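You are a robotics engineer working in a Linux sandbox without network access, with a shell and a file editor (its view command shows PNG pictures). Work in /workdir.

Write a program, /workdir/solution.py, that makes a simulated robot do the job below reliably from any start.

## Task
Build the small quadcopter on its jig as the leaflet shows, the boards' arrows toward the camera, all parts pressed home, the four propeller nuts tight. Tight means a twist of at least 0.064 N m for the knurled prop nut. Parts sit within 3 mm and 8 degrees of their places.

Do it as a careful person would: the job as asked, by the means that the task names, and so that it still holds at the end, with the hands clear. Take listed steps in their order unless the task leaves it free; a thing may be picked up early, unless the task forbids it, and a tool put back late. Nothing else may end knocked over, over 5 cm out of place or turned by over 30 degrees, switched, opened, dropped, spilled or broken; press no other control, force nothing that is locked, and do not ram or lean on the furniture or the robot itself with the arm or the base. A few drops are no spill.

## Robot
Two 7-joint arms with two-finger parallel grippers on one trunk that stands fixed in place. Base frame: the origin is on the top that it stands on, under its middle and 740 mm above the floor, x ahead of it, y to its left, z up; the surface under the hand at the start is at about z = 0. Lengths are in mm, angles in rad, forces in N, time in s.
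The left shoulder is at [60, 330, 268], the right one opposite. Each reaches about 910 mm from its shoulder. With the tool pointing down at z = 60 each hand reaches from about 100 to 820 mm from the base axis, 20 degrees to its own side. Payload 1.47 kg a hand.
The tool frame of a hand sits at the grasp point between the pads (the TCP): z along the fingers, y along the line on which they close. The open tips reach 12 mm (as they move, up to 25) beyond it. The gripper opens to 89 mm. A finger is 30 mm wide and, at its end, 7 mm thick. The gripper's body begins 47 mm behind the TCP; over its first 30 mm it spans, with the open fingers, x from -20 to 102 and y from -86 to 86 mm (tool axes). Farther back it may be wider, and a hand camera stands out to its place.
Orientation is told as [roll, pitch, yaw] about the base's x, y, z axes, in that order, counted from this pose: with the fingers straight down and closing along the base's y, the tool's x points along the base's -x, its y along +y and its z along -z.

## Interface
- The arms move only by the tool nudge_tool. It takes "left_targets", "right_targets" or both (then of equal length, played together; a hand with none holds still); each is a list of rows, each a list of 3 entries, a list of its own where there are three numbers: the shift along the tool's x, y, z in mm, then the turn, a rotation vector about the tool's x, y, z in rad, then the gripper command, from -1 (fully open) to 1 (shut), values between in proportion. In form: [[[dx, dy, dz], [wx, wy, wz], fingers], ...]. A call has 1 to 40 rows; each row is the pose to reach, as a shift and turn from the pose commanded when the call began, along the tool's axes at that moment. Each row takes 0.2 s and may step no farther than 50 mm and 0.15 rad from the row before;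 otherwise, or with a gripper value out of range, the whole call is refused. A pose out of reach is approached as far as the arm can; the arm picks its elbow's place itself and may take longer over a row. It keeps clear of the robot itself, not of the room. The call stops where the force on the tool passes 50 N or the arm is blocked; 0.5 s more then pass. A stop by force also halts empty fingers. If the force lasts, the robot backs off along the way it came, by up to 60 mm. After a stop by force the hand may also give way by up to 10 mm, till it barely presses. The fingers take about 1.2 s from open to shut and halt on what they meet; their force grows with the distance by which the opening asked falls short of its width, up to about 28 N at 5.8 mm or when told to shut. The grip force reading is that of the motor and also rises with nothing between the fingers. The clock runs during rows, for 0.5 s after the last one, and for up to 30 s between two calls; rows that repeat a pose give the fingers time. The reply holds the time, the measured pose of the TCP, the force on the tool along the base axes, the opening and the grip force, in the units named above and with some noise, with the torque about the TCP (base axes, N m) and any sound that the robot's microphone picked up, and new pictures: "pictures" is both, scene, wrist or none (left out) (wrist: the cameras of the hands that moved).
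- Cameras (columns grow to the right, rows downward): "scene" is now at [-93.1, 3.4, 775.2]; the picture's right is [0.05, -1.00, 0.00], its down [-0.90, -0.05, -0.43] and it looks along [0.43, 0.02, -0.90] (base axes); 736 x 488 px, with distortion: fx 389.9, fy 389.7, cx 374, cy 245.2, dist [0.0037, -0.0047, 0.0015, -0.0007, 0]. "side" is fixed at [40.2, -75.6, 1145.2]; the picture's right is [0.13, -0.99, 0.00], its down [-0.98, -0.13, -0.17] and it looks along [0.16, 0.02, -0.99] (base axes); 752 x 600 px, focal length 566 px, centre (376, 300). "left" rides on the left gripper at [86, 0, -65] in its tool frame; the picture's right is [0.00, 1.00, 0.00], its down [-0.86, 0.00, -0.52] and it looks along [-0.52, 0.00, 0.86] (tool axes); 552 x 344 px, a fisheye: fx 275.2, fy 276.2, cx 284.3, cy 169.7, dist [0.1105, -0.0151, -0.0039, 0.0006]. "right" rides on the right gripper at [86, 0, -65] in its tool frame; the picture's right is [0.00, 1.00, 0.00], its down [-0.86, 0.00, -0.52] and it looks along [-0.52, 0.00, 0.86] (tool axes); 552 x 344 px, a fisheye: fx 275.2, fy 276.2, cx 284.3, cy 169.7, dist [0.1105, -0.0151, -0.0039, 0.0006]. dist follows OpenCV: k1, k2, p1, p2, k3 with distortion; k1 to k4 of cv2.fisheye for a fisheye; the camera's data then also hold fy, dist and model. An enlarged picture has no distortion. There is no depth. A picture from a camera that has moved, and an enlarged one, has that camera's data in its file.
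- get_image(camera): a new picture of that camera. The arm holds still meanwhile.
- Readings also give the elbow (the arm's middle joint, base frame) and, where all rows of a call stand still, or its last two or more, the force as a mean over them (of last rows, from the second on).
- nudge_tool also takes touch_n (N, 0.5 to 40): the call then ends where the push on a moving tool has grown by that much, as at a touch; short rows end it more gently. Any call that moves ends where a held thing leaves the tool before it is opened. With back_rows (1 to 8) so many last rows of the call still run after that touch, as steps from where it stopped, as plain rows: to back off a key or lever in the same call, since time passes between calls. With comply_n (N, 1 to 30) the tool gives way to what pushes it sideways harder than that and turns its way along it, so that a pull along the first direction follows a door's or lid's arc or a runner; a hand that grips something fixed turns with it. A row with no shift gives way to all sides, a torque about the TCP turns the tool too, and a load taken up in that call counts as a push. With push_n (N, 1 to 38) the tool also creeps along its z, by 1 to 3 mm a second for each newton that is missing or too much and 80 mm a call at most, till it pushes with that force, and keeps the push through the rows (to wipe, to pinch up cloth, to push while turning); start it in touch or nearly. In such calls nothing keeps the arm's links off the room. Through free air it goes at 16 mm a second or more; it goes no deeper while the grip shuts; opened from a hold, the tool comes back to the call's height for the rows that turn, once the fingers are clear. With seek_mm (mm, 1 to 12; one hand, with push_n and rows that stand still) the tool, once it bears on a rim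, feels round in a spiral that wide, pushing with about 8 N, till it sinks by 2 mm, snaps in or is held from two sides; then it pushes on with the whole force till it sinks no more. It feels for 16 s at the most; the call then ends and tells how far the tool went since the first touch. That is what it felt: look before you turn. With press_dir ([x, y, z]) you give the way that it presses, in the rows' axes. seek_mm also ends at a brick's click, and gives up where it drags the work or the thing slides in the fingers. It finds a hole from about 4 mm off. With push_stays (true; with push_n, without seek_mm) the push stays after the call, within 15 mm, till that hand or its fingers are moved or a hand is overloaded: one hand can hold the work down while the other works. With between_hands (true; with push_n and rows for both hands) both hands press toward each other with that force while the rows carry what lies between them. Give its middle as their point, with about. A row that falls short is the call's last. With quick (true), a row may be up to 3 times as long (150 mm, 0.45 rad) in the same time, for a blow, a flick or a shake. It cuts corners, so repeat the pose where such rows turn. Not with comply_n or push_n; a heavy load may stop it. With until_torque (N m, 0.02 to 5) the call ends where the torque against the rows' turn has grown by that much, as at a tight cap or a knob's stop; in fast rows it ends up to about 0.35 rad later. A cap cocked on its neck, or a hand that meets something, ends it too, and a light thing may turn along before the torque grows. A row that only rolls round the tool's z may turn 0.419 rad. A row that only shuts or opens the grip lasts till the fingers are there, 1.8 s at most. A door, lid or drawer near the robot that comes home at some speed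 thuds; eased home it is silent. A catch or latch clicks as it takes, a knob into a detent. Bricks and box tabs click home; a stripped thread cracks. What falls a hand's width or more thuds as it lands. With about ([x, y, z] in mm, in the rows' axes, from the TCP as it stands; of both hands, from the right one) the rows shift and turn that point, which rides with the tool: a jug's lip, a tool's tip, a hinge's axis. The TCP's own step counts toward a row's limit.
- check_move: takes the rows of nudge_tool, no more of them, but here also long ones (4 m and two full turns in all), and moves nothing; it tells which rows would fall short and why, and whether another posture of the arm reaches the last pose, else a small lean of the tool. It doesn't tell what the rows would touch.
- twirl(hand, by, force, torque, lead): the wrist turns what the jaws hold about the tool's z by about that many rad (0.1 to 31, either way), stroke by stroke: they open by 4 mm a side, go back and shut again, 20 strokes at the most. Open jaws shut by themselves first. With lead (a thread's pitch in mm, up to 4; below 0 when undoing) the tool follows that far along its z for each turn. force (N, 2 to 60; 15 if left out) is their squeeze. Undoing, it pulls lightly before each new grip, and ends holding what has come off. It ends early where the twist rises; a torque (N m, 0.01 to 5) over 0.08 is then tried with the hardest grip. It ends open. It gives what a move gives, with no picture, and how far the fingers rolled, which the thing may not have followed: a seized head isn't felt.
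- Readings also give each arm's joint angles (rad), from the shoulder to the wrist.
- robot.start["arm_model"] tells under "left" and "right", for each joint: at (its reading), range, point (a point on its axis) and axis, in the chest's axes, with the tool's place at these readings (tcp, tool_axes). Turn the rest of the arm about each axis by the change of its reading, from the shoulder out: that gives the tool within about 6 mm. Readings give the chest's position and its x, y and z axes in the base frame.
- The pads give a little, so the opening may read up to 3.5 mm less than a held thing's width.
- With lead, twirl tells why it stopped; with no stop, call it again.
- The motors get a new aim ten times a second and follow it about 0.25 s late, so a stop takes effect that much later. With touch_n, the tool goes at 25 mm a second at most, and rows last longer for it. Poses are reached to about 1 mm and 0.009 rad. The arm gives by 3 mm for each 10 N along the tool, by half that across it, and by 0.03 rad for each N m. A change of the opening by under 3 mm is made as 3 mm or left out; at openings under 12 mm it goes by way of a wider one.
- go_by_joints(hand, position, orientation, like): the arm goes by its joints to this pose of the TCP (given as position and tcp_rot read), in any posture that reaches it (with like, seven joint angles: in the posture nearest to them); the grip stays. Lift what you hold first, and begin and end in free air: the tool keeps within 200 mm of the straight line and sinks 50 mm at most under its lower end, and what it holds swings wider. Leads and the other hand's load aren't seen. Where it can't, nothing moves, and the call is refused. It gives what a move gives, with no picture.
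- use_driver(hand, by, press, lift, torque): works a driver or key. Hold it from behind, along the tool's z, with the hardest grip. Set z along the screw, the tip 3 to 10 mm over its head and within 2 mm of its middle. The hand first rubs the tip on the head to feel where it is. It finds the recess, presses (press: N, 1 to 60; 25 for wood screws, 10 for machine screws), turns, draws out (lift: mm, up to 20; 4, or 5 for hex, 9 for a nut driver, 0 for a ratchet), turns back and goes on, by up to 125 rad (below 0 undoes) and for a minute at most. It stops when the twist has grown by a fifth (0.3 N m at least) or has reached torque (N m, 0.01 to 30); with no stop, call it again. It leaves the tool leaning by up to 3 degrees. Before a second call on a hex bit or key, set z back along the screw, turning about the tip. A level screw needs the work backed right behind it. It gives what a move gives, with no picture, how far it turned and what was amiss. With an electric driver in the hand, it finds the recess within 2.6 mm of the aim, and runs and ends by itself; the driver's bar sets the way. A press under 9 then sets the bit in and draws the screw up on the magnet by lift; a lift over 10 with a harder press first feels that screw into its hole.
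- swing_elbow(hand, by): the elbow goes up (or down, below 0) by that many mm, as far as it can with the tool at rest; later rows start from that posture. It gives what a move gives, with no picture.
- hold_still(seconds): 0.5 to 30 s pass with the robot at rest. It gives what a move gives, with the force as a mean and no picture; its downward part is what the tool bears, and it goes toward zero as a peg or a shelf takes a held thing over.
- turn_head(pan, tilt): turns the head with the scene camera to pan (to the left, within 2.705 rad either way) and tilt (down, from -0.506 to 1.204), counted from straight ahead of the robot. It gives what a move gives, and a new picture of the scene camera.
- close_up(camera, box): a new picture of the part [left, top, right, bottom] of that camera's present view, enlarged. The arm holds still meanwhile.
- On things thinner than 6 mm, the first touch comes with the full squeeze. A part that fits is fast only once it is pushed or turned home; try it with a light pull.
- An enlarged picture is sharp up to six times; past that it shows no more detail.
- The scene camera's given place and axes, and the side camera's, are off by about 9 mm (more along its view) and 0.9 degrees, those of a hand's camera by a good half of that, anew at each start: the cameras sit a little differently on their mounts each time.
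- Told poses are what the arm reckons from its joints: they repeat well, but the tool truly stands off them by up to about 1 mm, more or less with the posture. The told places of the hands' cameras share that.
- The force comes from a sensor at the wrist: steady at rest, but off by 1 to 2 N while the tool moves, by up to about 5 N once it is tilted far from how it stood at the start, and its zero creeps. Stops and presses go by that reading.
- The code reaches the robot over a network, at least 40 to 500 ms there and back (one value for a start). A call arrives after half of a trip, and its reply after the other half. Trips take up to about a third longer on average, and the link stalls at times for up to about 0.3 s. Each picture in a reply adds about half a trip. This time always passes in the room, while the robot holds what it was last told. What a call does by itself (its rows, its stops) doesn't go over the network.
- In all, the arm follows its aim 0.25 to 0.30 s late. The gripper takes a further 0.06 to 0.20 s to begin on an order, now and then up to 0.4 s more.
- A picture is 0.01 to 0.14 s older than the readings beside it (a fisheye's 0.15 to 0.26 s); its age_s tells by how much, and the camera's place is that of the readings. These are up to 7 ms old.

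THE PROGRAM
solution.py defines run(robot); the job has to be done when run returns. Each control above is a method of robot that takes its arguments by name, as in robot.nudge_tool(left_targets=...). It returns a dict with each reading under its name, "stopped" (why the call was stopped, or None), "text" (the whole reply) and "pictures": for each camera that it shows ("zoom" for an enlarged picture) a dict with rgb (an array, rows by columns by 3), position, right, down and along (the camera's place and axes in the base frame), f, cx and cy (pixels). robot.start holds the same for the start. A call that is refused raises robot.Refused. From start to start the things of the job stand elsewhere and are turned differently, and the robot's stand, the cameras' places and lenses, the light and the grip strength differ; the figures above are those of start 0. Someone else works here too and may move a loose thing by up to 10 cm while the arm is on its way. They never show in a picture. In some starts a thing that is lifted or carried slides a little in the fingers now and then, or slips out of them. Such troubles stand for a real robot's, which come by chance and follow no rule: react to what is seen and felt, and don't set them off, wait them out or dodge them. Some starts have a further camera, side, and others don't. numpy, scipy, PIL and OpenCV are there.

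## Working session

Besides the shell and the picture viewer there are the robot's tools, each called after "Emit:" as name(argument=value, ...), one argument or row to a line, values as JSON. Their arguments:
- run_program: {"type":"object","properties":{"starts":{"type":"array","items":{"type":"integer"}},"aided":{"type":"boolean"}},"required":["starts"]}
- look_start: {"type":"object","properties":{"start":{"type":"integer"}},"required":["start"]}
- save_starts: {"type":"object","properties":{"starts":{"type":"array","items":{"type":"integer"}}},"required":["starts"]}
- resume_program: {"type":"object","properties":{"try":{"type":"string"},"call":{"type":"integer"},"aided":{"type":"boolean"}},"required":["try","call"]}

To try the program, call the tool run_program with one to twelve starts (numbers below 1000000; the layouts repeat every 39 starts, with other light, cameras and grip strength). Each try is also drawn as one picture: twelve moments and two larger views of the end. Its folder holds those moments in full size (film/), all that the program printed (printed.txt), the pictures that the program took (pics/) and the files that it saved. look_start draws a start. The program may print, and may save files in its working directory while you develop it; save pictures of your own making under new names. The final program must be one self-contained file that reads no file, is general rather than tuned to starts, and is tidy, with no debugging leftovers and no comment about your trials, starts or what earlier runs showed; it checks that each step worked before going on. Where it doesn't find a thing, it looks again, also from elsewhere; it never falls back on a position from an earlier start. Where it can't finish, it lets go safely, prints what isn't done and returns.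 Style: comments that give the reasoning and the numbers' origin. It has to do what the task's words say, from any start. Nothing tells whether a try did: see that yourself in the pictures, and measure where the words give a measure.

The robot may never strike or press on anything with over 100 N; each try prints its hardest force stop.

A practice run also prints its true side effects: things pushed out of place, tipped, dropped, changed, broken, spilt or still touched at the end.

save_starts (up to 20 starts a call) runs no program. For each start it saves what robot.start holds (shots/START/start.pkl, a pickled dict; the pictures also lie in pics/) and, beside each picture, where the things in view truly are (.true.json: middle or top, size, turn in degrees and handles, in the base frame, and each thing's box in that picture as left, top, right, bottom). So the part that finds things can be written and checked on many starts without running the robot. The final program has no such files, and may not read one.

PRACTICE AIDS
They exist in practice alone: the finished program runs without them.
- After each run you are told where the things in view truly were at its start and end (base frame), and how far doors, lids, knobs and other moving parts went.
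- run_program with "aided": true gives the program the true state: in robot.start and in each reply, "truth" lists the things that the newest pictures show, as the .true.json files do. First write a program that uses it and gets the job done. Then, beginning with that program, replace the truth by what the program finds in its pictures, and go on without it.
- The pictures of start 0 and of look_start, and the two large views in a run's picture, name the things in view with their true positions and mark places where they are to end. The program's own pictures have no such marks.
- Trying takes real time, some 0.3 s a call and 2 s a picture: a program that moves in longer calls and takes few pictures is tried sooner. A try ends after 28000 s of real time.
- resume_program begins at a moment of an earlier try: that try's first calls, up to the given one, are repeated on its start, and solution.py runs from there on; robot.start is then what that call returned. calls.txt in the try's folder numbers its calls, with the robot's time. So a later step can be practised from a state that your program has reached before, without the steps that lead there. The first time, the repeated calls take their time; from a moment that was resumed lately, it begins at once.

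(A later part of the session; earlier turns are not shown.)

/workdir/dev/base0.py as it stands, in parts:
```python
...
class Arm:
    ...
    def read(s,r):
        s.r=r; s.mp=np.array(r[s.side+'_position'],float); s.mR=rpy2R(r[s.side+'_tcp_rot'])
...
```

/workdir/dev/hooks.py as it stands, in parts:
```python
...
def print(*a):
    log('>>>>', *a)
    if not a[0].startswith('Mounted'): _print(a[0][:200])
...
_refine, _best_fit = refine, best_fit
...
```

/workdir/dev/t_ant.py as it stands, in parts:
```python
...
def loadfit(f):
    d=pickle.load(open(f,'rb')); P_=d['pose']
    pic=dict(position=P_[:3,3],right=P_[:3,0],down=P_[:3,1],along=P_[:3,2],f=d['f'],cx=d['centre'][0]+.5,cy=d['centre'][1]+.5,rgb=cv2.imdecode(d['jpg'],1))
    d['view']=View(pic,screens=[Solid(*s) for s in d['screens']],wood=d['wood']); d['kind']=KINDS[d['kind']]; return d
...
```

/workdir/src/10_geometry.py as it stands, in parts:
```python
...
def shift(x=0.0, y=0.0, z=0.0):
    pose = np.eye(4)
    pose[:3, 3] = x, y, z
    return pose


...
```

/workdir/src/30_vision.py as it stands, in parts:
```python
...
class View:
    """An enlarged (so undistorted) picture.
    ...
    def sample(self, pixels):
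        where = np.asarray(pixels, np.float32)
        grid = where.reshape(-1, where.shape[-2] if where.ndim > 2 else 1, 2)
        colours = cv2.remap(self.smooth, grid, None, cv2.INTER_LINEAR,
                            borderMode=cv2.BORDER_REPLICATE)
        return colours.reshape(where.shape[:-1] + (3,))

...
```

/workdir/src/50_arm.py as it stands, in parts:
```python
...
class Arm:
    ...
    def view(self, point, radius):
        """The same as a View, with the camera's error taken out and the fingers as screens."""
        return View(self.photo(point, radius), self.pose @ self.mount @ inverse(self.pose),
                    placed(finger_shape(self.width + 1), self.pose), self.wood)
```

```bash
cd /workdir && ls runs | tail -20 && cat lg.sh && cat runs/028_start65/printed.txt | head -30 && grep -n ">>>>" runs/028_start65/log.txt | head -60
```

```text
021_start129
022_start129
022_start90
023_start129
023_start90
024_start66
024_start67
024_start75
024_start83
025_start53
025_start55
025_start57
025_start75
026_start61
026_start68
027_start68
028_start58
028_start65
028_start72
028_start73
#!/bin/bash
# lg.sh run [from call] [to call] [extra exclude regex]
grep -v "stopped in row\|the force on\|fit measure \|arrow_turn\|touch 8 .*ok\|ok .*touch 8 \|ok .*touch 4 \|${4:-ZZZ}" /workdir/runs/$1/log.txt | sed 's/^\[\([0-9]*\) [0-9]*s \([0-9]*\)r\]/\1 \2r/; s/glide  *//; s/ ([0-9]*r)//; s/  */ /g' | awk -v a=${2:-0} -v b=${3:-99999} '$1>=a && $1<=b' | cut -c1-${W:-150}
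Looking on: the receiver cannot be made out.
Trying anew: the fingers met something beside the camera.
The orange propeller did not go down; leading it on anew.
The orange propeller did not go down; leading it on anew.
The orange propeller did not go down; leading it on anew.
The orange propeller did not go down; leading it on anew.
Trying anew: the left hand did not get through.
Trying anew: the left hand did not get through.
The battery did not go down; leading it on anew.
The battery did not go down; leading it on anew.
The battery did not go down; leading it on anew.
The battery did not go down; leading it on anew.
The battery did not go down; leading it on anew.
The battery did not go down; leading it on anew.
Trying anew: the battery does not go onto its seat.
69:[159 209s 316r] >>>> Looking on: the receiver cannot be made out.
117:[302 356s 531r] >>>> Trying anew: the fingers met something beside the camera.
283:[570 772s 1174r] >>>> The orange propeller did not go down; leading it on anew.
288:[574 779s 1186r] >>>> The orange propeller did not go down; leading it on anew.
319:[622 852s 1278r] >>>> The orange propeller did not go down; leading it on anew.
324:[626 859s 1290r] >>>> The orange propeller did not go down; leading it on anew.
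484:[940 1846s 3036r] >>>> Trying anew: the left hand did not get through.
504:[958 1859s 3058r] >>>> Trying anew: the left hand did not get through.
527:[1008 1928s 3150r] >>>> The battery did not go down; leading it on anew.
532:[1012 1936s 3163r] >>>> The battery did not go down; leading it on anew.
539:[1021 1952s 3188r] >>>> The battery did not go down; leading it on anew.
544:[1025 1961s 3202r] >>>> The battery did not go down; leading it on anew.
549:[1029 1968s 3214r] >>>> The battery did not go down; leading it on anew.
556:[1038 1985s 3239r] >>>> The battery did not go down; leading it on anew.
557:[1039 1987s 3242r] >>>> Trying anew: the battery does not go onto its seat.
```

```bash
cd /workdir && cat dev/t_ant6.py; cat dev/t_ant4.py | head -50; cat dev/st.py; cat dev/ov.py; cat sub.py; cat build.sh
```

```text
exec(open('/workdir/dev/t_ant4.py').read().rsplit('if __name__',1)[0])
full=[cylinder(6.5, 0.7, 15.3, edges="bs"), cylinder(12, 15.3, 27), cylinder(10,27,28.2,edges='t'), cylinder(4, 28.2, 50, edges="s"),
     cylinder(16.6, 52.9, 63), cylinder(10, 50, 66, edges="tb")]
rims=[Solid(s.is_round,s.pose,s.half,s.bore,s.edges.replace('s','')) for s in full]
for name,view,pads,expected,tr in cases:
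    out=name
    for shape,slack in ((full,(1.2, 0.5, 1.2, 0.01, 0.1, 0.002)),(full,(.4, 0.5, .4, 0.01, 0.1, 0.002)),(rims,(.4, 0.5, .4, 0.01, 0.1, 0.002))):
        poses = [shift(z=-drop) @ pads @ turn(y=swing) @ inverse(pads) @ expected
                 for drop in (0,2,-2) for swing in (0, -0.07, 0.07, -0.15, 0.15, -0.23, 0.23)]
        fits = [_refine([view], shape, expected, slack, pads, start) for start in poses]
        def step(fit): return as_step(inverse(pads)@fit.pose@inverse(expected)@pads)*DEG
        def tip(fit): return (fit.pose-expected)[:3,3]@unit(pads[:3,0]*[1,1,0])
        best=max(fits,key=lambda f:f.share); rival=max([f for f in fits if abs(tip(f)-tip(best))>3],key=lambda f:f.share,default=best)
        out+=f' | {best.share:.2f} tip {tip(best):5.1f} sl {step(best)[0]:4.1f} {step(best)[2]:4.1f} riv {rival.share:.2f} {tip(rival):5.1f}'
    print(out, np.round((tr[0]['centre']-carry(expected,ANTENNA.middle))@unit(pads[:3,0]*[1,1,0]),1) if tr else '')
src=open('/workdir/dev/t_ant.py').read().split("if __name__")[0]; exec(src)
cases=[]
for run in sorted(glob.glob('/workdir/runs/02[4-9]*')):
  g0=None; last=-99
  for f in sorted(glob.glob(run+'/dbg/*_antenna.pkl'))+([run+'/dbg/0550_measure_grip.pkl'] if '024_start75' in run else []):
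    d=loadfit(f); view,pads,expected=d['view'],d['axes'],d['poses'][0]
    n=int(f.split('/')[-1][:4])
    if n-last>6: g0=inverse(expected)@pads
    last=n; expected=pads@inverse(g0)
    if lean(expected)>.5: continue
    tr=[t for t in d.get('truth') or [] if 'antenna' in t['name']]
    cases.append((f[14:34],view,pads,expected,tr))
if __name__=='__main__':
  ims=[]
  for name,view,pads,expected,tr in [c for c in cases if any(k in c[0]+'' for k in sys.argv[1:])]:
    im = np.clip(view.rgb * min(3.5, 130 / view.rgb.mean()), 0, 255).astype(np.uint8)
    im=(255*(im/255)**.6).astype(np.uint8)
    u=int(view.project(carry(expected,[0,0,30]))[0]); im2=im.copy()
    for uu, v in view.edges_of(ANTENNA.shape, expected, 1.5)[1]: cv2.circle(im2, (int(uu * 16), int(v * 16)), 10, (0, 255, 255), -1, cv2.LINE_AA, 4)
    u=np.clip(u,60,490); ims.append(cv2.resize(np.hstack([im[:,u-55:u+55],im2[:,u-55:u+55]]),None,fx=1.7,fy=1.7,interpolation=cv2.INTER_CUBIC)); print(name)
  cv2.imwrite('/workdir/v/a.png',np.hstack(ims[:5])[...,::-1])
import sys, os, glob, time
os.makedirs('/tmp/off', exist_ok=True); os.chdir('/tmp/off')
exec(open('/workdir/dev/dv.py').read()); exec(open('/workdir/dev/hooks.py').read()); print=_print
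def state(run,n):
    global R
    job,i=U(open(f'/workdir/runs/{run}/dbg/state_{n}.pkl','rb')).load(); R=job.lookout.robot; R.t,R.t0=0,time.time(); return job
import cv2,numpy as np,glob,sys
run=sys.argv[1]; ims=[]; S=int(sys.argv[2])
for n in sys.argv[3:]:
    for f in sorted(glob.glob(f'/workdir/runs/{run}/dbg/{int(n):04d}_*.jpg')):
        im=cv2.resize(cv2.imread(f),(S,S),interpolation=cv2.INTER_AREA); cv2.putText(im,f.split('/')[-1][:-4],(5,18),0,0.55,(0,255,255),1); ims.append(im)
c=min(len(ims),1600//S)
while len(ims)%c: ims.append(ims[0]*0)
cv2.imwrite('/workdir/v/a.png',np.vstack([np.hstack(ims[i:i+c]) for i in range(0,len(ims),c)]))
def sub(path, *pairs):
    p='/workdir/'+(path if '/' in path else 'src/'+path); s=open(p).read()
    for a,b in pairs:
        assert s.count(a)==1, (path, s.count(a), a)
        s=s.replace(a,b)
    open(p,'w').write(s)
#!/bin/bash
# build.sh [extra dev file]  -> solution.py
cd /workdir; cat src/*.py $@ > solution.py; python3 -m py_compile solution.py
```

```bash
cd /workdir && W=190 ./lg.sh 028_start65 135 175; echo ....; W=190 ./lg.sh 028_start65 280 330; echo ....; W=190 ./lg.sh 028_start65 925 975
```

```text
135 256r fit pick 0.94 [-0.05 -0.28 -0.3 0. 0.02 -0.03] colour 1.00
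139 262r pick width 37.9 force 27.7
143 276r fit measure_grip 0.76 [-0.12 -0.19 0.35 -0.01 0.19 0.02] colour 1.00
143 277r fit align 0.89 [-0.06 0.04 0.06 -0.03 0.01 0.07] 
145 286r stop touch 14 off [ 0.08 -0.28 11.9 ] F [0.0, 0.2, 0.1] w 37.9 sq 28.2
148 291r fit height_on_seat 0.94 [ 0.45 -0.15 0.01 0. 0.08 0.07] colour 1.00
148 291r ==== step 3 receiver at x -60, y 0 of the frame
151 296r look_round left [318. 16. 9.] oran[419,-68,20]83 rece[318,16,9]59 rece[202,-34,6]59
159 316r >>>> Looking on: the receiver cannot be made out.
161 319r look_round left [202. -34. 6.] ante[202,-108,7]54 nut[154,-4,7]58 rece[202,-34,6]76
162 320r led_turn 0.47
....
284 482r next_move right came[525,-209,11]77 cost 21.1 w 19 margin 5.0 lean 0.00->0.00 goal [280.7 128.39 21.4 ] seat
295 515r hand_eye (array([ 1.87, -2.4 , -0.32, 0.1 , -0.07, -0.22]), array([344.86, 112.69, 21.4 ]), np.float64(167.21))
300 528r fit pick 0.80 [ 0.02 -0.04 0.07 0.03 0.02 0.28] colour 1.00
302 531r stop touch 4 off [ 0.26 -0.23 7.85] F [-0.1, -0.1, 0.1] w 29.3 sq 0.0
302 531r >>>> Trying anew: the fingers met something beside the camera.
305 537r look_round right [ 525. -209. 11.] teal[396,-166,20]83 came[525,-210,11]73
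306 541r next_move right came[525,-210,11]73 cost 28.5 w 19 margin 5.0 lean 0.20->0.20 goal [301.38 -80.37 0. ] TABLE
312 551r fit pick 0.81 [-0.53 0.06 0.02 0. 0. 0.07] colour 1.00
316 558r pick width 18.8 force 27.8
320 569r fit measure_grip 0.82 [ 0.35 0.46 -0.02 -0.04 -0.13 -0.02] colour 1.00
322 573r stop touch 2.5 off [ 0.01 -0.18 2.2 ] F [-0.2, 0.0, 0.3] w 18.8 sq 27.6
328 581r look_round right [297. -80. 10.] oran[419,-68,20]83 teal[396,-166,20]83 ante[202,-108,7]54 teal[407,-117,20]78 came[296,-81,10]91
329 583r next_move left came[297,-81,11]91 cost 7.0 w 19 margin 5.0 lean 0.00->0.00 goal [280.5 127.32 21.4 ] seat
....
929 3016r is_allowed NO left 40.0 [ 172.05 -221.76 123.84] z [-0.01 -0. -1. ] x [-0.55 0.83 0. ]
933 3018r next_move left batt[172,-222,12]83 cost 18.8 w 30 margin 5.0 lean 0.01->0.00 goal [344.86 112.69 61.1 ] seat
933 3019r REFUSED go_by_joints it found no way there; nothing moved
933 3019r swing FAILED to [ 172.05 -221.76 123.84] at [ 218.4 -106. 134.9]
934 3022r REFUSED go_by_joints it found no way there; nothing moved
934 3022r swing FAILED to [ 172.05 -221.76 123.84] at [135.7 -42.4 189.9]
935 3026r REFUSED go_by_joints it found no way there; nothing moved
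935 3026r swing FAILED to [ 172.05 -221.76 123.84] at [ 219.1 -106.5 190.4]
936 3027r REFUSED go_by_joints it found no way there; nothing moved
936 3027r swing FAILED to [ 172.05 -221.76 123.84] at [190.3 -26.9 190.3]
938 3032r REFUSED go_by_joints it found no way there; nothing moved
938 3032r swing FAILED to [ 172.05 -221.76 123.84] at [135.4 -42. 189.9]
940 3036r REFUSED go_by_joints it found no way there; nothing moved
940 3036r swing FAILED to [ 172.05 -221.76 123.84] at [190.4 -26.3 190.1]
940 3036r >>>> Trying anew: the left hand did not get through.
942 3040r look_round left [ 172. -222. 12.] batt[171,-223,12]84
944 3042r is_allowed NO left 40.0 [ 172.16 -221.67 123.9 ] z [-0.01 -0. -1. ] x [-0.55 0.83 0. ]
945 3043r is_allowed NO left 35.0 [ 172.16 -221.67 123.9 ] z [-0.01 -0. -1. ] x [-0.55 0.83 0. ]
950 3046r is_allowed NO right 70.0 [ 172.44 -221.48 37.48] z [-0.17 -0.11 -0.98] x [ 0.82 0.54 -0.21]
950 3047r is_allowed NO left 40.0 [ 172.16 -221.67 123.9 ] z [-0.01 -0. -1. ] x [-0.55 0.83 0. ]
954 3051r next_move left batt[172,-222,12]84 cost 27.6 w 60 margin 5.0 lean 0.01->0.00 goal [344.86 112.69 61.1 ] seat
954 3052r REFUSED go_by_joints it found no way there; nothing moved
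954 3052r swing FAILED to [ 172.13 -221.68 123.78] at [ 219.8 -106.6 134.3]
954 3052r REFUSED go_by_joints it found no way there; nothing moved
954 3052r swing FAILED to [ 172.13 -221.68 190. ] at [ 219.8 -106.6 134.3]
955 3054r REFUSED go_by_joints it found no way there; nothing moved
955 3054r swing FAILED to [ 172.13 -221.68 123.78] at [135.2 -42. 190.4]
956 3055r REFUSED go_by_joints it found no way there; nothing moved
956 3055r swing FAILED to [ 172.13 -221.68 123.78] at [ 220.3 -106.5 189.5]
957 3057r REFUSED go_by_joints it found no way there; nothing moved
957 3057r swing FAILED to [ 172.13 -221.68 123.78] at [190.2 -26.5 190.1]
958 3058r REFUSED go_by_joints it found no way there; nothing moved
958 3058r swing FAILED to [ 172.13 -221.68 190. ] at [135. -42.6 189.5]
958 3058r >>>> Trying anew: the left hand did not get through.
963 3072r look_round right [ 172. -222. 12.] batt[171,-222,11]82
966 3079r is_allowed NO left 40.0 [ 171.46 -222.51 123.86] z [-0. -0. -1.] x [-0.55 0.83 -0. ]
968 3082r is_allowed NO left 35.0 [ 171.46 -222.51 123.86] z [-0. -0. -1.] x [-0.55 0.83 -0. ]
972 3084r next_move right batt[171,-223,12]82 cost 16.3 w 60 margin 5.0 lean 0.21->0.20 goal [270.82 -86.76 0. ] TABLE
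```

```bash
cd /workdir && ls runs/028_start65/dbg | sed -n '1,400p' | grep -E "^0(15[0-9]|30[0-9]|31[0-9])" ; sed -n 110,125p runs/028_start65/log.txt | cut -c1-250; ls runs/028_start65/pics | sed -n '40,75p' | tr '\n' ' '
```

```text
0152_measure.jpg
0155_measure.jpg
0157_measure.jpg
0159_measure.jpg
0300_pick.jpg
0300_pick.pkl
0306_measure.jpg
0312_pick.jpg
0312_pick.pkl
[263 308s 461r] look_round left [ 525. -209.   10.] teal[396,-166,20]83 came[525,-209,10]77 (2r)
[264 308s 463r]   fit measure 1.00 [ 0.06  0.    0.31 -0.11 -0.17  0.77] 
[284 308s 482r] next_move right came[525,-209,11]77 cost 21.1 w 19 margin 5.0 lean 0.00->0.00 goal [280.7  128.39  21.4 ] seat (27r)
[295 337s 515r] hand_eye (array([ 1.87, -2.4 , -0.32,  0.1 , -0.07, -0.22]), array([344.86, 112.69,  21.4 ]), np.float64(167.21)) (7r)
[300 353s 528r]   fit pick 0.80 [ 0.02 -0.04  0.07  0.03  0.02  0.28] colour 1.00
[302 356s 531r] nudge_tool ["stopped in row 5 (right hand): the force on the tool changed by as much as was asked; the commanded pose now lies on the row's line, as far along as the tool got"]
[302 356s 531r] glide     stop touch 4 off [ 0.26 -0.23  7.85] F [-0.1, -0.1, 0.1] w 29.3 sq 0.0 (2r)
[302 356s 531r] >>>> Trying anew: the fingers met something beside the camera.
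[305 360s 537r] look_round right [ 525. -209.   11.] teal[396,-166,20]83 came[525,-210,11]73 (2r)
[306 360s 539r]   fit measure 0.97 [ 0.24  0.05  0.27  0.08  0.03 -0.33] 
[306 360s 541r] next_move right came[525,-210,11]73 cost 28.5 w 19 margin 5.0 lean 0.20->0.20 goal [301.38 -80.37   0.  ] TABLE (10r)
[312 370s 551r]   fit pick 0.81 [-0.53  0.06  0.02  0.    0.    0.07] colour 1.00
[314 373s 554r] glide     ok   touch 4 off [-0.01 -0.08 -0.62] F [0.0, -0.1, -0.1] w 29.3 sq 0.1 (1r)
[316 376s 558r] pick width 18.8 force 27.8 (17r)
[319 385s 567r] glide     ok   touch 8 off [-0.18 -0.33 -0.03] F [-0.3, 0.1, 0.1] w 18.8 sq 27.9 (4r)
[320 385s 569r]   fit measure_grip 0.82 [ 0.35  0.46 -0.02 -0.04 -0.13 -0.02] colour 1.00
028_zoom.png 029_zoom.json 029_zoom.png 043_zoom.json 043_zoom.png 053_zoom.json 053_zoom.png 063_zoom.json 063_zoom.png 064_zoom.json 064_zoom.png 070_zoom.json 070_zoom.png 080_zoom.json 080_zoom.png 086_zoom.json 086_zoom.png 091_zoom.json 091_zoom.png 092_zoom.json 092_zoom.png 098_zoom.json 098_zoom.png 1015_zoom.json 1015_zoom.png 1016_zoom.json 1016_zoom.png 1042_zoom.json 1042_zoom.png 1043_zoom.json 1043_zoom.png 1056_zoom.json 1056_zoom.png 1064_zoom.json 1064_zoom.png 1072_zoom.json 
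```

```bash
cd /workdir && python3 dev/ov.py 028_start65 400 152 155 157 159 300 306 312 && sed -n 298,305p runs/028_start65/calls.txt | cut -c1-300
```

```text
298 351.9 s check_move
299 353.3 s nudge_tool
300 353.4 s close_up
301 354.5 s nudge_tool
302 356.2 s nudge_tool
303 357.7 s nudge_tool
304 359.6 s go_by_joints
305 359.7 s close_up
```

View /workdir/v/a.png

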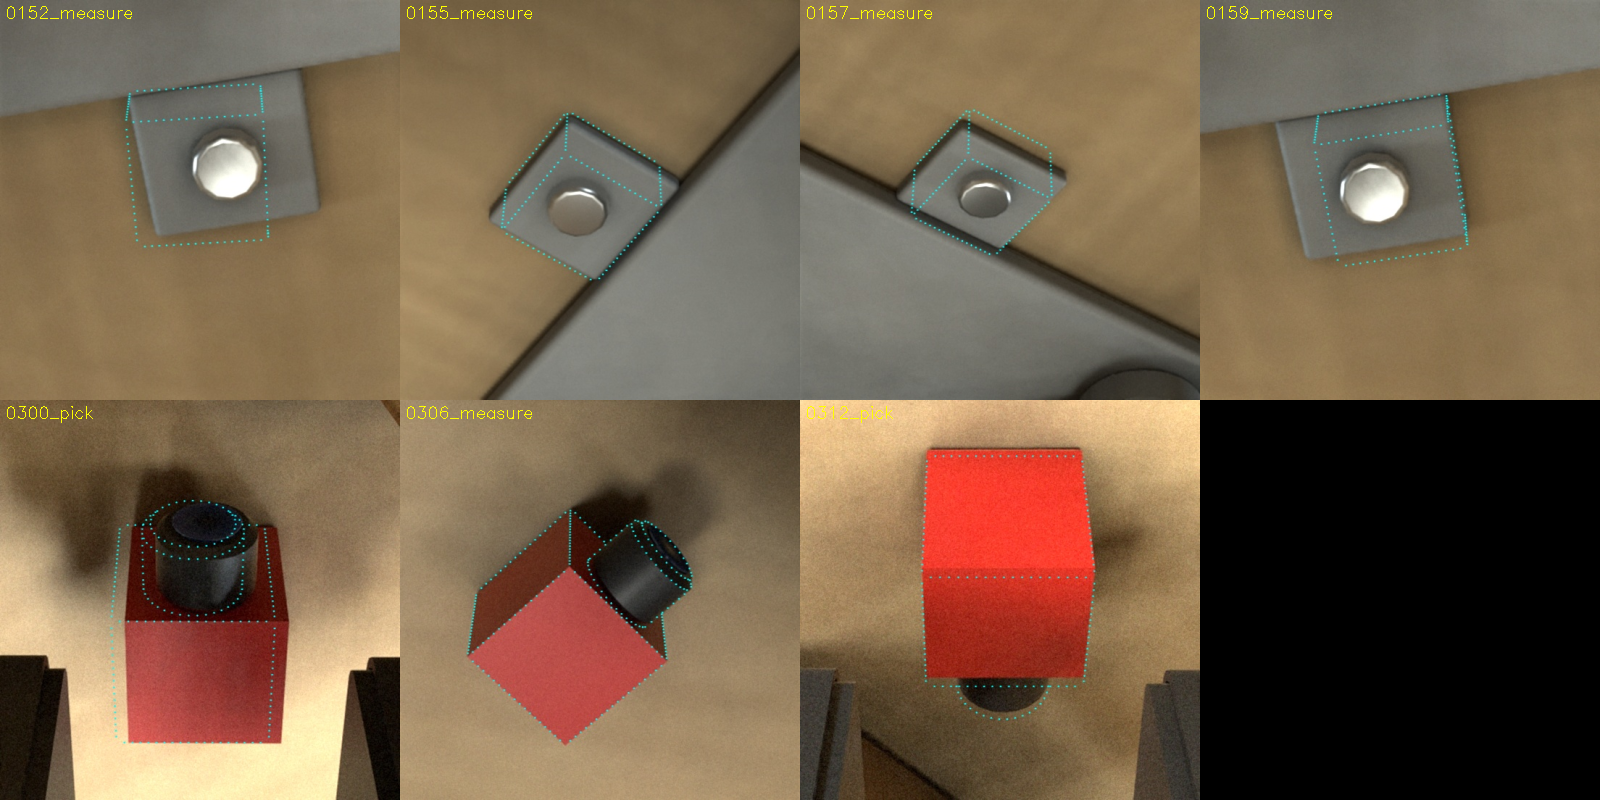

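```bash
cd /workdir && cat dev/t_ant.py | head -30; cat dev/stat1.py; cat dev/dv.py | head -20; ls runs/*/dbg/*_pick.pkl | cut -d/ -f2 | sort | uniq -c; du -sh runs; df -h /workdir | tail -1
```

```text
exec(open('/workdir/dev/st.py').read())
def loadfit(f):
    d=pickle.load(open(f,'rb')); P_=d['pose']
    pic=dict(position=P_[:3,3],right=P_[:3,0],down=P_[:3,1],along=P_[:3,2],f=d['f'],cx=d['centre'][0]+.5,cy=d['centre'][1]+.5,rgb=cv2.imdecode(d['jpg'],1))
    d['view']=View(pic,screens=[Solid(*s) for s in d['screens']],wood=d['wood']); d['kind']=KINDS[d['kind']]; return d
if __name__=='__main__':
  for f in sorted(glob.glob('/workdir/runs/0[12]*/dbg/*measure_grip.pkl')):
    d=loadfit(f)
    if d['kind'] is not ANTENNA: continue
    v,pads,exp=d['view'],d['axes'],d['poses'][0]
    res=[]
    for drop in (-6,-3,0,3,6):
        for sw in np.arange(-.3,.31,.075):
            p=shift(z=-drop)@pads@turn(y=sw)@inverse(pads)@exp
            fit=_refine([v],ANTENNA.shape,p,(1.5,1,1.5,.01,.03,.005),pads); res.append((fit.share,as_step(inverse(pads)@fit.pose@inverse(exp)@pads)*DEG,(fit.pose-exp)[:3,3]))
    res.sort(key=lambda e:-e[0]); f0=_best_fit(v,ANTENNA.shape,d['poses'],d['reach'],d['slack'],pads)
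    sight=np.degrees(np.arccos(unit(v.eye-exp[:3,3])@exp[:3,2]))
    print(f[14:-17],f'up {np.degrees(lean(exp)):.0f} sight {sight:.0f} was {f0.share:.2f}',(f0.pose-exp)[:3,3],'| best',f'{res[0][0]:.2f}',res[0][1],res[0][2])
import re,glob,numpy as np,collections
np.set_printoptions(precision=2,suppress=True,linewidth=170)
S=collections.defaultdict(list)
def nums(s): return np.array([float(x) for x in re.findall(r'-?\d+\.?\d*',s)])
for f in sorted(glob.glob('/workdir/runs/0[12]*/log.txt')):
    if f[14:17]<'019': continue
    L=open(f).read().split('\n'); kind=None; first=False
    for i,l in enumerate(L):
        m=re.search(r'==== step \d+ (\w+)',l)
        if m: kind=m.group(1)
        if 'pick width' in l: first=True
        if 'fit measure_grip' in l and i+1<len(L) and ('fit align' in L[i+1] or 'fit align' in L[i+2]):
            v=nums(l.split('measure_grip')[1]); 
            st=[x for x in L[i+1:i+6] if 'touch' in x and 'off' in x]
            fail=any('did not go down' in x for x in L[i+1:i+6])
            off=nums(st[0].split('off')[1])[:3] if st else np.zeros(3)
            if first: S[kind].append(np.r_[v[:7],off,fail])
            first=False
for k,v in S.items():
    v=np.array(v); print(k,len(v),'mean',v.mean(0),'\n      sd',v.std(0))
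print(np.array(S['receiver'])); print(np.array(S['camera']))
import sys,glob,json,pickle,os
for f in sorted(glob.glob('/workdir/src/*.py')): exec(compile(open(f).read(),f,'exec'))
np.set_printoptions(precision=2,suppress=True,linewidth=160)
def loadpic(f):
    p=json.load(open(f[:-4]+'.json')); p['rgb']=cv2.imread(f)[...,::-1].copy(); return p
def draw(view,items,up=1,crop=None,gain=1.0):
    im=cv2.resize(np.clip(view.rgb*gain,0,255).astype(np.uint8),None,fx=up,fy=up,interpolation=cv2.INTER_CUBIC)
    for shape,pose in items:
        _,px,_=view.edges_of(shape,pose,1.0)
        for u,v in (px+.5)*up-.5: cv2.circle(im,(int(u*16),int(v*16)),12,(0,255,255),-1,cv2.LINE_AA,4)
    return im
def save(ims,cols=3,name='/workdir/v/a.png'):
    h=max(i.shape[0] for i in ims); w=max(i.shape[1] for i in ims); o=[]
    for i in ims:
        c=np.zeros((h,w,3),np.uint8); c[:i.shape[0],:i.shape[1]]=i; o.append(c)
    while len(o)%cols: o.append(o[0]*0)
    cv2.imwrite(name,np.vstack([np.hstack(o[i:i+cols]) for i in range(0,len(o),cols)])[...,::-1])
def fitdims(build,dims,obs,free=None,rounds=(1.2,.8,.6,.4,.3,.3),slack=(5,5,5,.05,.05,.05),prior=1.0,verbose=True):
    """obs: list of [views, pose, (slack)]; joint fit of the dims and the poses."""
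    dims=dict(dims); free=list(free or dims); d0=np.array([dims[k] for k in free]); n=len(free)
     28 013_start0
      5 013_start12
      3 016_start51
      1 016_start53
      2 019_start90
     27 019_start92
     10 021_start102
     29 021_start129
      1 022_start129
      2 022_start90
      2 023_start129
      2 023_start90
      8 024_start66
     12 024_start67
     13 024_start75
      9 024_start83
      2 025_start53
      3 025_start55
      2 025_start57
      1 025_start75
     25 026_start61
     40 026_start68
      1 027_start68
     27 028_start58
     29 028_start65
     27 028_start72
     25 028_start73
6.7G	runs
/dev/vda        252G  8.4G   73G  11% /
```

```bash
cd /workdir && cat > dev/t_grain.py <<'EOF'
exec(open('/workdir/dev/t_ant.py').read().split("if __name__")[0])
def grain(view):
    soft=cv2.blur(view.smooth,(5,1)); s=np.linalg.norm(soft[2:]-soft[:-2],axis=2)/2; b=soft[1:-1].mean(2)
    out=[]
    for lo,hi in ((0,25),(25,50),(50,90),(90,150),(150,255)):
        m=(b>=lo)&(b<hi); out.append(np.median(s[m]) if m.sum()>2000 else np.nan)
    return np.median(s), np.array(out)
for run in sorted(glob.glob('/workdir/runs/0[12]*')):
    fs=sorted(glob.glob(run+'/dbg/*_pick.pkl'))
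    if len(fs)<8: continue
    rows=[]
    for f in fs[::max(1,len(fs)//7)]:
        d=loadfit(f); v=d['view']; k=d['kind']; p=d['poses'][0]
        ch=np.mean([_refine([v],k.shape,shift(3*np.cos(a),3*np.sin(a))@p,[1e-4]*6,reaches=(.4,)).share for a in (.3,1.4,2.6,3.7,5)])
        fit=_best_fit(v,k.shape,d['poses'],d['reach'],d['slack'],d['axes'])
        g=grain(v); rows.append(f'{k.name[:4]} {fit.share:.2f}/{ch:.2f} g{g[0]:.1f}')
    print(run[14:],' | '.join(rows), g[1])
EOF
export OMP_NUM_THREADS=1 OPENBLAS_NUM_THREADS=1; python3 dev/t_grain.py
```

```text
013_start0 spee 0.98/0.49 g0.7 | vide 0.93/0.27 g0.4 | ante 0.81/0.35 g0.6 | guar 0.85/0.27 g0.7 | guar 0.86/0.28 g0.7 | oran 0.94/0.34 g0.6 | nut 0.80/0.30 g0.5 [0.72 0.52 0.53 0.51  nan]
019_start92 spee 0.93/0.30 g0.5 | vide 0.98/0.33 g0.5 | came 0.32/0.03 g0.4 | ante 0.88/0.34 g0.4 | guar 0.83/0.23 g0.5 | teal 0.88/0.22 g0.5 | oran 0.92/0.21 g0.5 | nut 0.79/0.16 g0.4 | deck 0.93/0.20 g0.5 [0.48 0.98 0.51 0.6   nan]
021_start102 spee 0.98/0.34 g0.4 | flig 0.96/0.25 g0.3 | vide 0.94/0.25 g0.4 | vide 0.93/0.25 g0.3 | rece 0.75/0.24 g0.4 | rece 1.00/0.08 g0.4 | rece 0.98/0.11 g0.3 | came 1.00/0.19 g0.3 | ante 0.88/0.22 g0.3 | ante 0.83/0.19 g0.3 [0.31 0.32 0.32 0.31  nan]
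021_start129 spee 0.98/0.59 g1.0 | vide 0.98/0.63 g0.9 | rece 0.99/0.60 g0.9 | guar 0.80/0.36 g1.0 | teal 0.84/0.47 g0.9 | nut 0.89/0.52 g0.9 | nut 0.83/0.32 g1.0 | deck 0.99/0.48 g0.9 [0.93 0.94 0.87 0.94  nan]
024_start66 spee 0.98/0.40 g0.7 | flig 0.96/0.39 g0.7 | ante 0.66/0.45 g0.7 | vide 0.98/0.36 g0.7 | rece 0.99/0.20 g0.6 | rece 1.00/0.15 g0.6 | came 1.00/0.26 g0.6 | ante 0.78/0.27 g0.6 [0.65 0.63 0.68 0.6   nan]
024_start67 spee 0.96/0.36 g0.4 | flig 0.92/0.24 g0.5 | flig 0.95/0.29 g0.4 | vide 0.98/0.31 g0.4 | rece 0.95/0.06 g0.3 | rece 1.00/0.12 g0.3 | rece 1.00/0.47 g0.8 | came 0.16/0.21 g0.8 | came 1.00/0.47 g0.8 | ante 0.27/0.32 g0.9 | ante 0.78/0.46 g0.9 | ante 0.75/0.22 g0.3 [0.26 0.28 0.34 0.26  nan]
024_start75 spee 0.94/0.49 g0.7 | spee 0.96/0.44 g0.7 | flig 0.97/0.48 g0.8 | vide 0.98/0.47 g0.7 | vide 0.98/0.52 g0.7 | rece 0.91/0.21 g0.6 | rece 0.92/0.18 g0.4 | rece 1.00/0.16 g0.4 | rece 1.00/0.35 g0.6 | came 1.00/0.34 g0.6 | ante 0.85/0.20 g0.4 | ante 0.85/0.28 g0.7 | batt 0.94/0.26 g0.6 [0.62 0.67 0.64 0.73  nan]
024_start83 ante 0.56/0.32 g0.5 | spee 0.97/0.38 g0.6 | flig 0.97/0.37 g0.6 | vide 0.98/0.35 g0.5 | rece 0.99/0.07 g0.5 | rece 0.01/0.01 g0.5 | rece 1.00/0.11 g0.5 | came 1.00/0.19 g0.5 | ante 0.77/0.30 g0.5 [0.45 0.48 0.53 0.45  nan]
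026_start61 spee 0.93/0.31 g0.4 | rece 1.00/0.09 g0.4 | came 0.99/0.10 g0.3 | guar 0.85/0.32 g0.7 | guar 0.81/0.20 g0.5 | teal 0.86/0.16 g0.4 | nut 0.77/0.17 g0.3 | nut 0.78/0.24 g0.5 | batt 1.00/0.11 g0.4 [0.38 0.36 0.43 0.4   nan]
026_start68 spee 0.99/0.26 g0.4 | spee 0.97/0.30 g0.4 | flig 0.98/0.38 g0.7 | rece 1.00/0.04 g0.3 | rece 1.00/0.04 g0.3 | guar 0.89/0.21 g0.4 | oran 0.88/0.20 g0.4 | nut 0.72/0.14 g0.3 [0.32 0.31 0.33  nan  nan]
028_start58 spee 0.97/0.38 g0.5 | rece 1.00/0.16 g0.3 | came 1.00/0.21 g0.3 | guar 0.84/0.22 g0.5 | guar 0.76/0.24 g0.5 | teal 0.91/0.16 g0.4 | nut 0.81/0.16 g0.4 | nut 0.74/0.20 g0.4 | deck 0.90/0.29 g0.5 [0.51 0.77 0.47 0.47  nan]
028_start65 spee 0.97/0.30 g0.4 | rece 1.00/0.21 g0.4 | came 1.00/0.17 g0.3 | guar 0.88/0.21 g0.4 | teal 0.83/0.19 g0.4 | nut 0.65/0.23 g0.9 | deck 0.84/0.25 g0.5 | batt 0.99/0.24 g0.9 [0.85 0.95 0.91 0.89  nan]
028_start72 spee 1.00/0.41 g0.6 | vide 0.98/0.41 g0.6 | rece 1.00/0.22 g0.5 | ante 0.84/0.47 g0.9 | guar 0.84/0.36 g1.0 | guar 0.85/0.25 g0.6 | teal 0.95/0.30 g0.6 | nut 0.86/0.31 g0.5 | nut 0.80/0.60 g0.8 [0.9  0.81 0.87 0.81  nan]
028_start73 spee 0.97/0.59 g0.9 | vide 0.87/0.55 g0.9 | rece 0.92/0.19 g0.8 | ante 0.84/0.50 g0.8 | guar 0.84/0.31 g1.0 | teal 0.83/0.33 g0.9 | oran 0.87/0.34 g0.9 | nut 0.85/0.34 g0.8 | batt 0.97/0.28 g0.8 [0.81 0.84 0.84 0.82  nan]
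```

```bash
cd /workdir && cat > dev/t_grain2.py <<'EOF'
exec(open('/workdir/dev/t_ant.py').read().split("if __name__")[0])
K=0
def nearest_edges(self, pixels, normals, reach):
    if not hasattr(self,'grain'):
        soft=cv2.blur(self.smooth,(5,1)); self.grain=np.median(np.linalg.norm(soft[2:]-soft[:-2],axis=2))/2
    offsets = np.arange(-int(reach) - 2, int(reach) + 3)
    line = pixels[:, None] + offsets[:, None] * normals[:, None]
    aside = normals[:, None, ::-1] * [1, -1]
    profile = sum(self.sample(line + k * aside) for k in (-2, -1, 0, 1, 2)) / 5
    slope = np.linalg.norm(profile[:, 2:] - profile[:, :-2], axis=2) / 2
    before, here, after = slope[:, :-2], slope[:, 1:-1], slope[:, 2:]
    contrast = here / (profile[:, 2:-2].mean(2) + 20)
    peak = (here > before) & (here >= after) & (contrast > 0.02) & (here > K*self.grain)
    where = offsets[2:-2] + 0.5 * (after - before) / np.maximum(2 * here - before - after, 1e-6)
    merit = peak * contrast / (contrast + 0.05) * np.exp(-2 * (np.clip(where / reach, -3, 3)) ** 2)
    rows, best = np.arange(len(pixels)), merit.argmax(1)
    return np.where(merit[rows, best] > 0, where[rows, best], np.nan)
View.nearest_edges=nearest_edges
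who=sys.argv[1]
S=collections.defaultdict(list)
for f in sorted(glob.glob(f'/workdir/runs/02[1-9]*/dbg/*_{who}.pkl')):
    d=loadfit(f); v=d['view']; k=d['kind']; p=d['poses'][0]
    K=0; v.nearest_edges(np.array([[50.,50]]),np.array([[1.,0]]),2)
    if v.grain<0.7 and np.random.rand()>.25: continue
    row=[]
    for K in (0,2.2,2.8,3.5):
        ch=np.mean([_refine([v],k.shape,shift(3*np.cos(a),3*np.sin(a))@p,[1e-4]*6,reaches=(.4,)).share for a in (.3,2.6,5)])
        fit=_best_fit(v,k.shape,d['poses'],d['reach'],d['slack'],d['axes']); row+=[fit.share,ch]
    S[k.name.split()[-1],v.grain>=.7].append(row)
for key in sorted(S):
    a=np.array(S[key]); print(key,len(a),' | '.join(f'{np.median(a[:,i]):.2f} min {a[:,i].min():.2f} ch {np.median(a[:,i+1]):.2f} max {a[:,i+1].max():.2f}' for i in (0,2,4,6)))
EOF
export OMP_NUM_THREADS=1 OPENBLAS_NUM_THREADS=1; (python3 dev/t_grain2.py pick > /tmp/g1.txt &  python3 dev/t_grain2.py height_on_seat > /tmp/g2.txt; wait); cat /tmp/g1.txt; echo; cat /tmp/g2.txt
```

```text
('antenna', np.False_) 7 0.83 min 0.77 ch 0.24 max 0.29 | 0.83 min 0.76 ch 0.22 max 0.28 | 0.83 min 0.76 ch 0.21 max 0.27 | 0.81 min 0.76 ch 0.18 max 0.25
('antenna', np.True_) 12 0.83 min 0.27 ch 0.43 max 0.54 | 0.78 min 0.17 ch 0.29 max 0.41 | 0.77 min 0.15 ch 0.23 max 0.36 | 0.75 min 0.12 ch 0.18 max 0.32
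('battery', np.False_) 1 0.99 min 0.99 ch 0.09 max 0.09 | 0.99 min 0.99 ch 0.08 max 0.08 | 0.99 min 0.99 ch 0.06 max 0.06 | 0.99 min 0.99 ch 0.05 max 0.05
('battery', np.True_) 5 0.99 min 0.96 ch 0.26 max 0.49 | 0.99 min 0.96 ch 0.13 max 0.19 | 0.97 min 0.95 ch 0.07 max 0.10 | 0.96 min 0.95 ch 0.04 max 0.06
('board', np.False_) 9 0.98 min 0.83 ch 0.34 max 0.47 | 0.96 min 0.81 ch 0.26 max 0.33 | 0.96 min 0.81 ch 0.25 max 0.31 | 0.96 min 0.79 ch 0.23 max 0.28
('board', np.True_) 19 0.96 min 0.87 ch 0.49 max 0.63 | 0.95 min 0.84 ch 0.27 max 0.40 | 0.94 min 0.81 ch 0.20 max 0.35 | 0.92 min 0.81 ch 0.17 max 0.30
('camera', np.False_) 4 0.99 min 0.96 ch 0.18 max 0.41 | 0.99 min 0.95 ch 0.16 max 0.31 | 0.99 min 0.94 ch 0.13 max 0.23 | 0.99 min 0.94 ch 0.10 max 0.20
('camera', np.True_) 7 0.95 min 0.16 ch 0.59 max 0.71 | 1.00 min 0.12 ch 0.29 max 0.35 | 1.00 min 0.03 ch 0.14 max 0.22 | 0.99 min 0.01 ch 0.08 max 0.16
('deck', np.False_) 2 0.97 min 0.94 ch 0.28 max 0.37 | 0.97 min 0.94 ch 0.26 max 0.35 | 0.97 min 0.94 ch 0.23 max 0.34 | 0.97 min 0.94 ch 0.21 max 0.33
('deck', np.True_) 4 0.96 min 0.83 ch 0.43 max 0.44 | 0.85 min 0.77 ch 0.28 max 0.32 | 0.90 min 0.77 ch 0.24 max 0.27 | 0.91 min 0.75 ch 0.21 max 0.24
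('guard', np.False_) 2 0.85 min 0.83 ch 0.23 max 0.25 | 0.84 min 0.81 ch 0.21 max 0.22 | 0.83 min 0.80 ch 0.18 max 0.19 | 0.82 min 0.79 ch 0.15 max 0.16
('guard', np.True_) 11 0.80 min 0.76 ch 0.36 max 0.44 | 0.77 min 0.74 ch 0.20 max 0.22 | 0.76 min 0.71 ch 0.16 max 0.17 | 0.76 min 0.66 ch 0.13 max 0.15
('nut', np.False_) 6 0.77 min 0.74 ch 0.21 max 0.27 | 0.77 min 0.74 ch 0.19 max 0.25 | 0.77 min 0.74 ch 0.18 max 0.18 | 0.77 min 0.74 ch 0.14 max 0.15
('nut', np.True_) 18 0.85 min 0.65 ch 0.47 max 0.62 | 0.81 min 0.62 ch 0.29 max 0.39 | 0.77 min 0.58 ch 0.18 max 0.27 | 0.77 min 0.57 ch 0.12 max 0.22
('propeller', np.False_) 4 0.94 min 0.94 ch 0.22 max 0.29 | 0.94 min 0.94 ch 0.19 max 0.20 | 0.94 min 0.94 ch 0.17 max 0.18 | 0.93 min 0.92 ch 0.15 max 0.16
('propeller', np.True_) 8 0.86 min 0.82 ch 0.42 max 0.59 | 0.83 min 0.79 ch 0.21 max 0.26 | 0.82 min 0.78 ch 0.16 max 0.20 | 0.81 min 0.78 ch 0.11 max 0.17
('receiver', np.False_) 7 1.00 min 0.01 ch 0.11 max 0.25 | 1.00 min 0.01 ch 0.11 max 0.25 | 1.00 min 0.01 ch 0.11 max 0.24 | 1.00 min 0.01 ch 0.08 max 0.24
('receiver', np.True_) 7 1.00 min 0.92 ch 0.45 max 0.65 | 0.99 min 0.92 ch 0.28 max 0.34 | 0.98 min 0.92 ch 0.16 max 0.24 | 0.98 min 0.87 ch 0.08 max 0.15

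('antenna', np.False_) 2 0.86 min 0.85 ch 0.19 max 0.19 | 0.85 min 0.85 ch 0.13 max 0.14 | 0.84 min 0.83 ch 0.11 max 0.11 | 0.82 min 0.80 ch 0.09 max 0.10
('antenna', np.True_) 10 0.89 min 0.36 ch 0.34 max 0.56 | 0.82 min 0.19 ch 0.17 max 0.24 | 0.81 min 0.17 ch 0.15 max 0.22 | 0.79 min 0.21 ch 0.13 max 0.20
('battery', np.False_) 1 0.93 min 0.93 ch 0.20 max 0.20 | 0.93 min 0.93 ch 0.15 max 0.15 | 0.93 min 0.93 ch 0.14 max 0.14 | 0.92 min 0.92 ch 0.14 max 0.14
('battery', np.True_) 6 0.96 min 0.93 ch 0.34 max 0.41 | 0.96 min 0.79 ch 0.19 max 0.27 | 0.95 min 0.77 ch 0.15 max 0.26 | 0.93 min 0.77 ch 0.14 max 0.25
('board', np.False_) 4 0.92 min 0.86 ch 0.33 max 0.34 | 0.91 min 0.84 ch 0.28 max 0.30 | 0.91 min 0.84 ch 0.24 max 0.26 | 0.89 min 0.83 ch 0.21 max 0.22
('board', np.True_) 18 0.91 min 0.77 ch 0.45 max 0.71 | 0.87 min 0.76 ch 0.28 max 0.34 | 0.85 min 0.76 ch 0.20 max 0.26 | 0.82 min 0.72 ch 0.17 max 0.24
('camera', np.True_) 4 0.98 min 0.97 ch 0.49 max 0.66 | 0.98 min 0.93 ch 0.19 max 0.20 | 0.97 min 0.91 ch 0.13 max 0.18 | 0.96 min 0.89 ch 0.11 max 0.16
('deck', np.True_) 8 0.92 min 0.80 ch 0.30 max 0.39 | 0.92 min 0.80 ch 0.22 max 0.27 | 0.91 min 0.80 ch 0.19 max 0.26 | 0.89 min 0.80 ch 0.18 max 0.26
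('guard', np.False_) 2 0.73 min 0.73 ch 0.20 max 0.21 | 0.73 min 0.72 ch 0.16 max 0.18 | 0.71 min 0.71 ch 0.15 max 0.17 | 0.71 min 0.70 ch 0.14 max 0.15
('guard', np.True_) 13 0.75 min 0.71 ch 0.37 max 0.42 | 0.72 min 0.63 ch 0.18 max 0.23 | 0.71 min 0.59 ch 0.15 max 0.20 | 0.67 min 0.57 ch 0.14 max 0.18
('nut', np.False_) 7 0.82 min 0.77 ch 0.22 max 0.28 | 0.82 min 0.79 ch 0.19 max 0.22 | 0.82 min 0.79 ch 0.18 max 0.20 | 0.82 min 0.80 ch 0.17 max 0.19
('nut', np.True_) 29 0.85 min 0.79 ch 0.33 max 0.42 | 0.85 min 0.79 ch 0.21 max 0.28 | 0.85 min 0.79 ch 0.17 max 0.26 | 0.85 min 0.76 ch 0.15 max 0.21
('propeller', np.False_) 4 0.91 min 0.90 ch 0.24 max 0.29 | 0.91 min 0.90 ch 0.24 max 0.28 | 0.91 min 0.90 ch 0.23 max 0.27 | 0.91 min 0.90 ch 0.22 max 0.25
('propeller', np.True_) 10 0.89 min 0.87 ch 0.34 max 0.50 | 0.89 min 0.86 ch 0.24 max 0.33 | 0.89 min 0.85 ch 0.21 max 0.28 | 0.89 min 0.80 ch 0.19 max 0.25
('receiver', np.False_) 3 1.00 min 1.00 ch 0.28 max 0.28 | 1.00 min 1.00 ch 0.20 max 0.24 | 1.00 min 1.00 ch 0.16 max 0.21 | 1.00 min 1.00 ch 0.14 max 0.19
('receiver', np.True_) 5 1.00 min 1.00 ch 0.39 max 0.49 | 1.00 min 0.99 ch 0.22 max 0.27 | 1.00 min 0.98 ch 0.15 max 0.20 | 1.00 min 0.98 ch 0.11 max 0.18
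```

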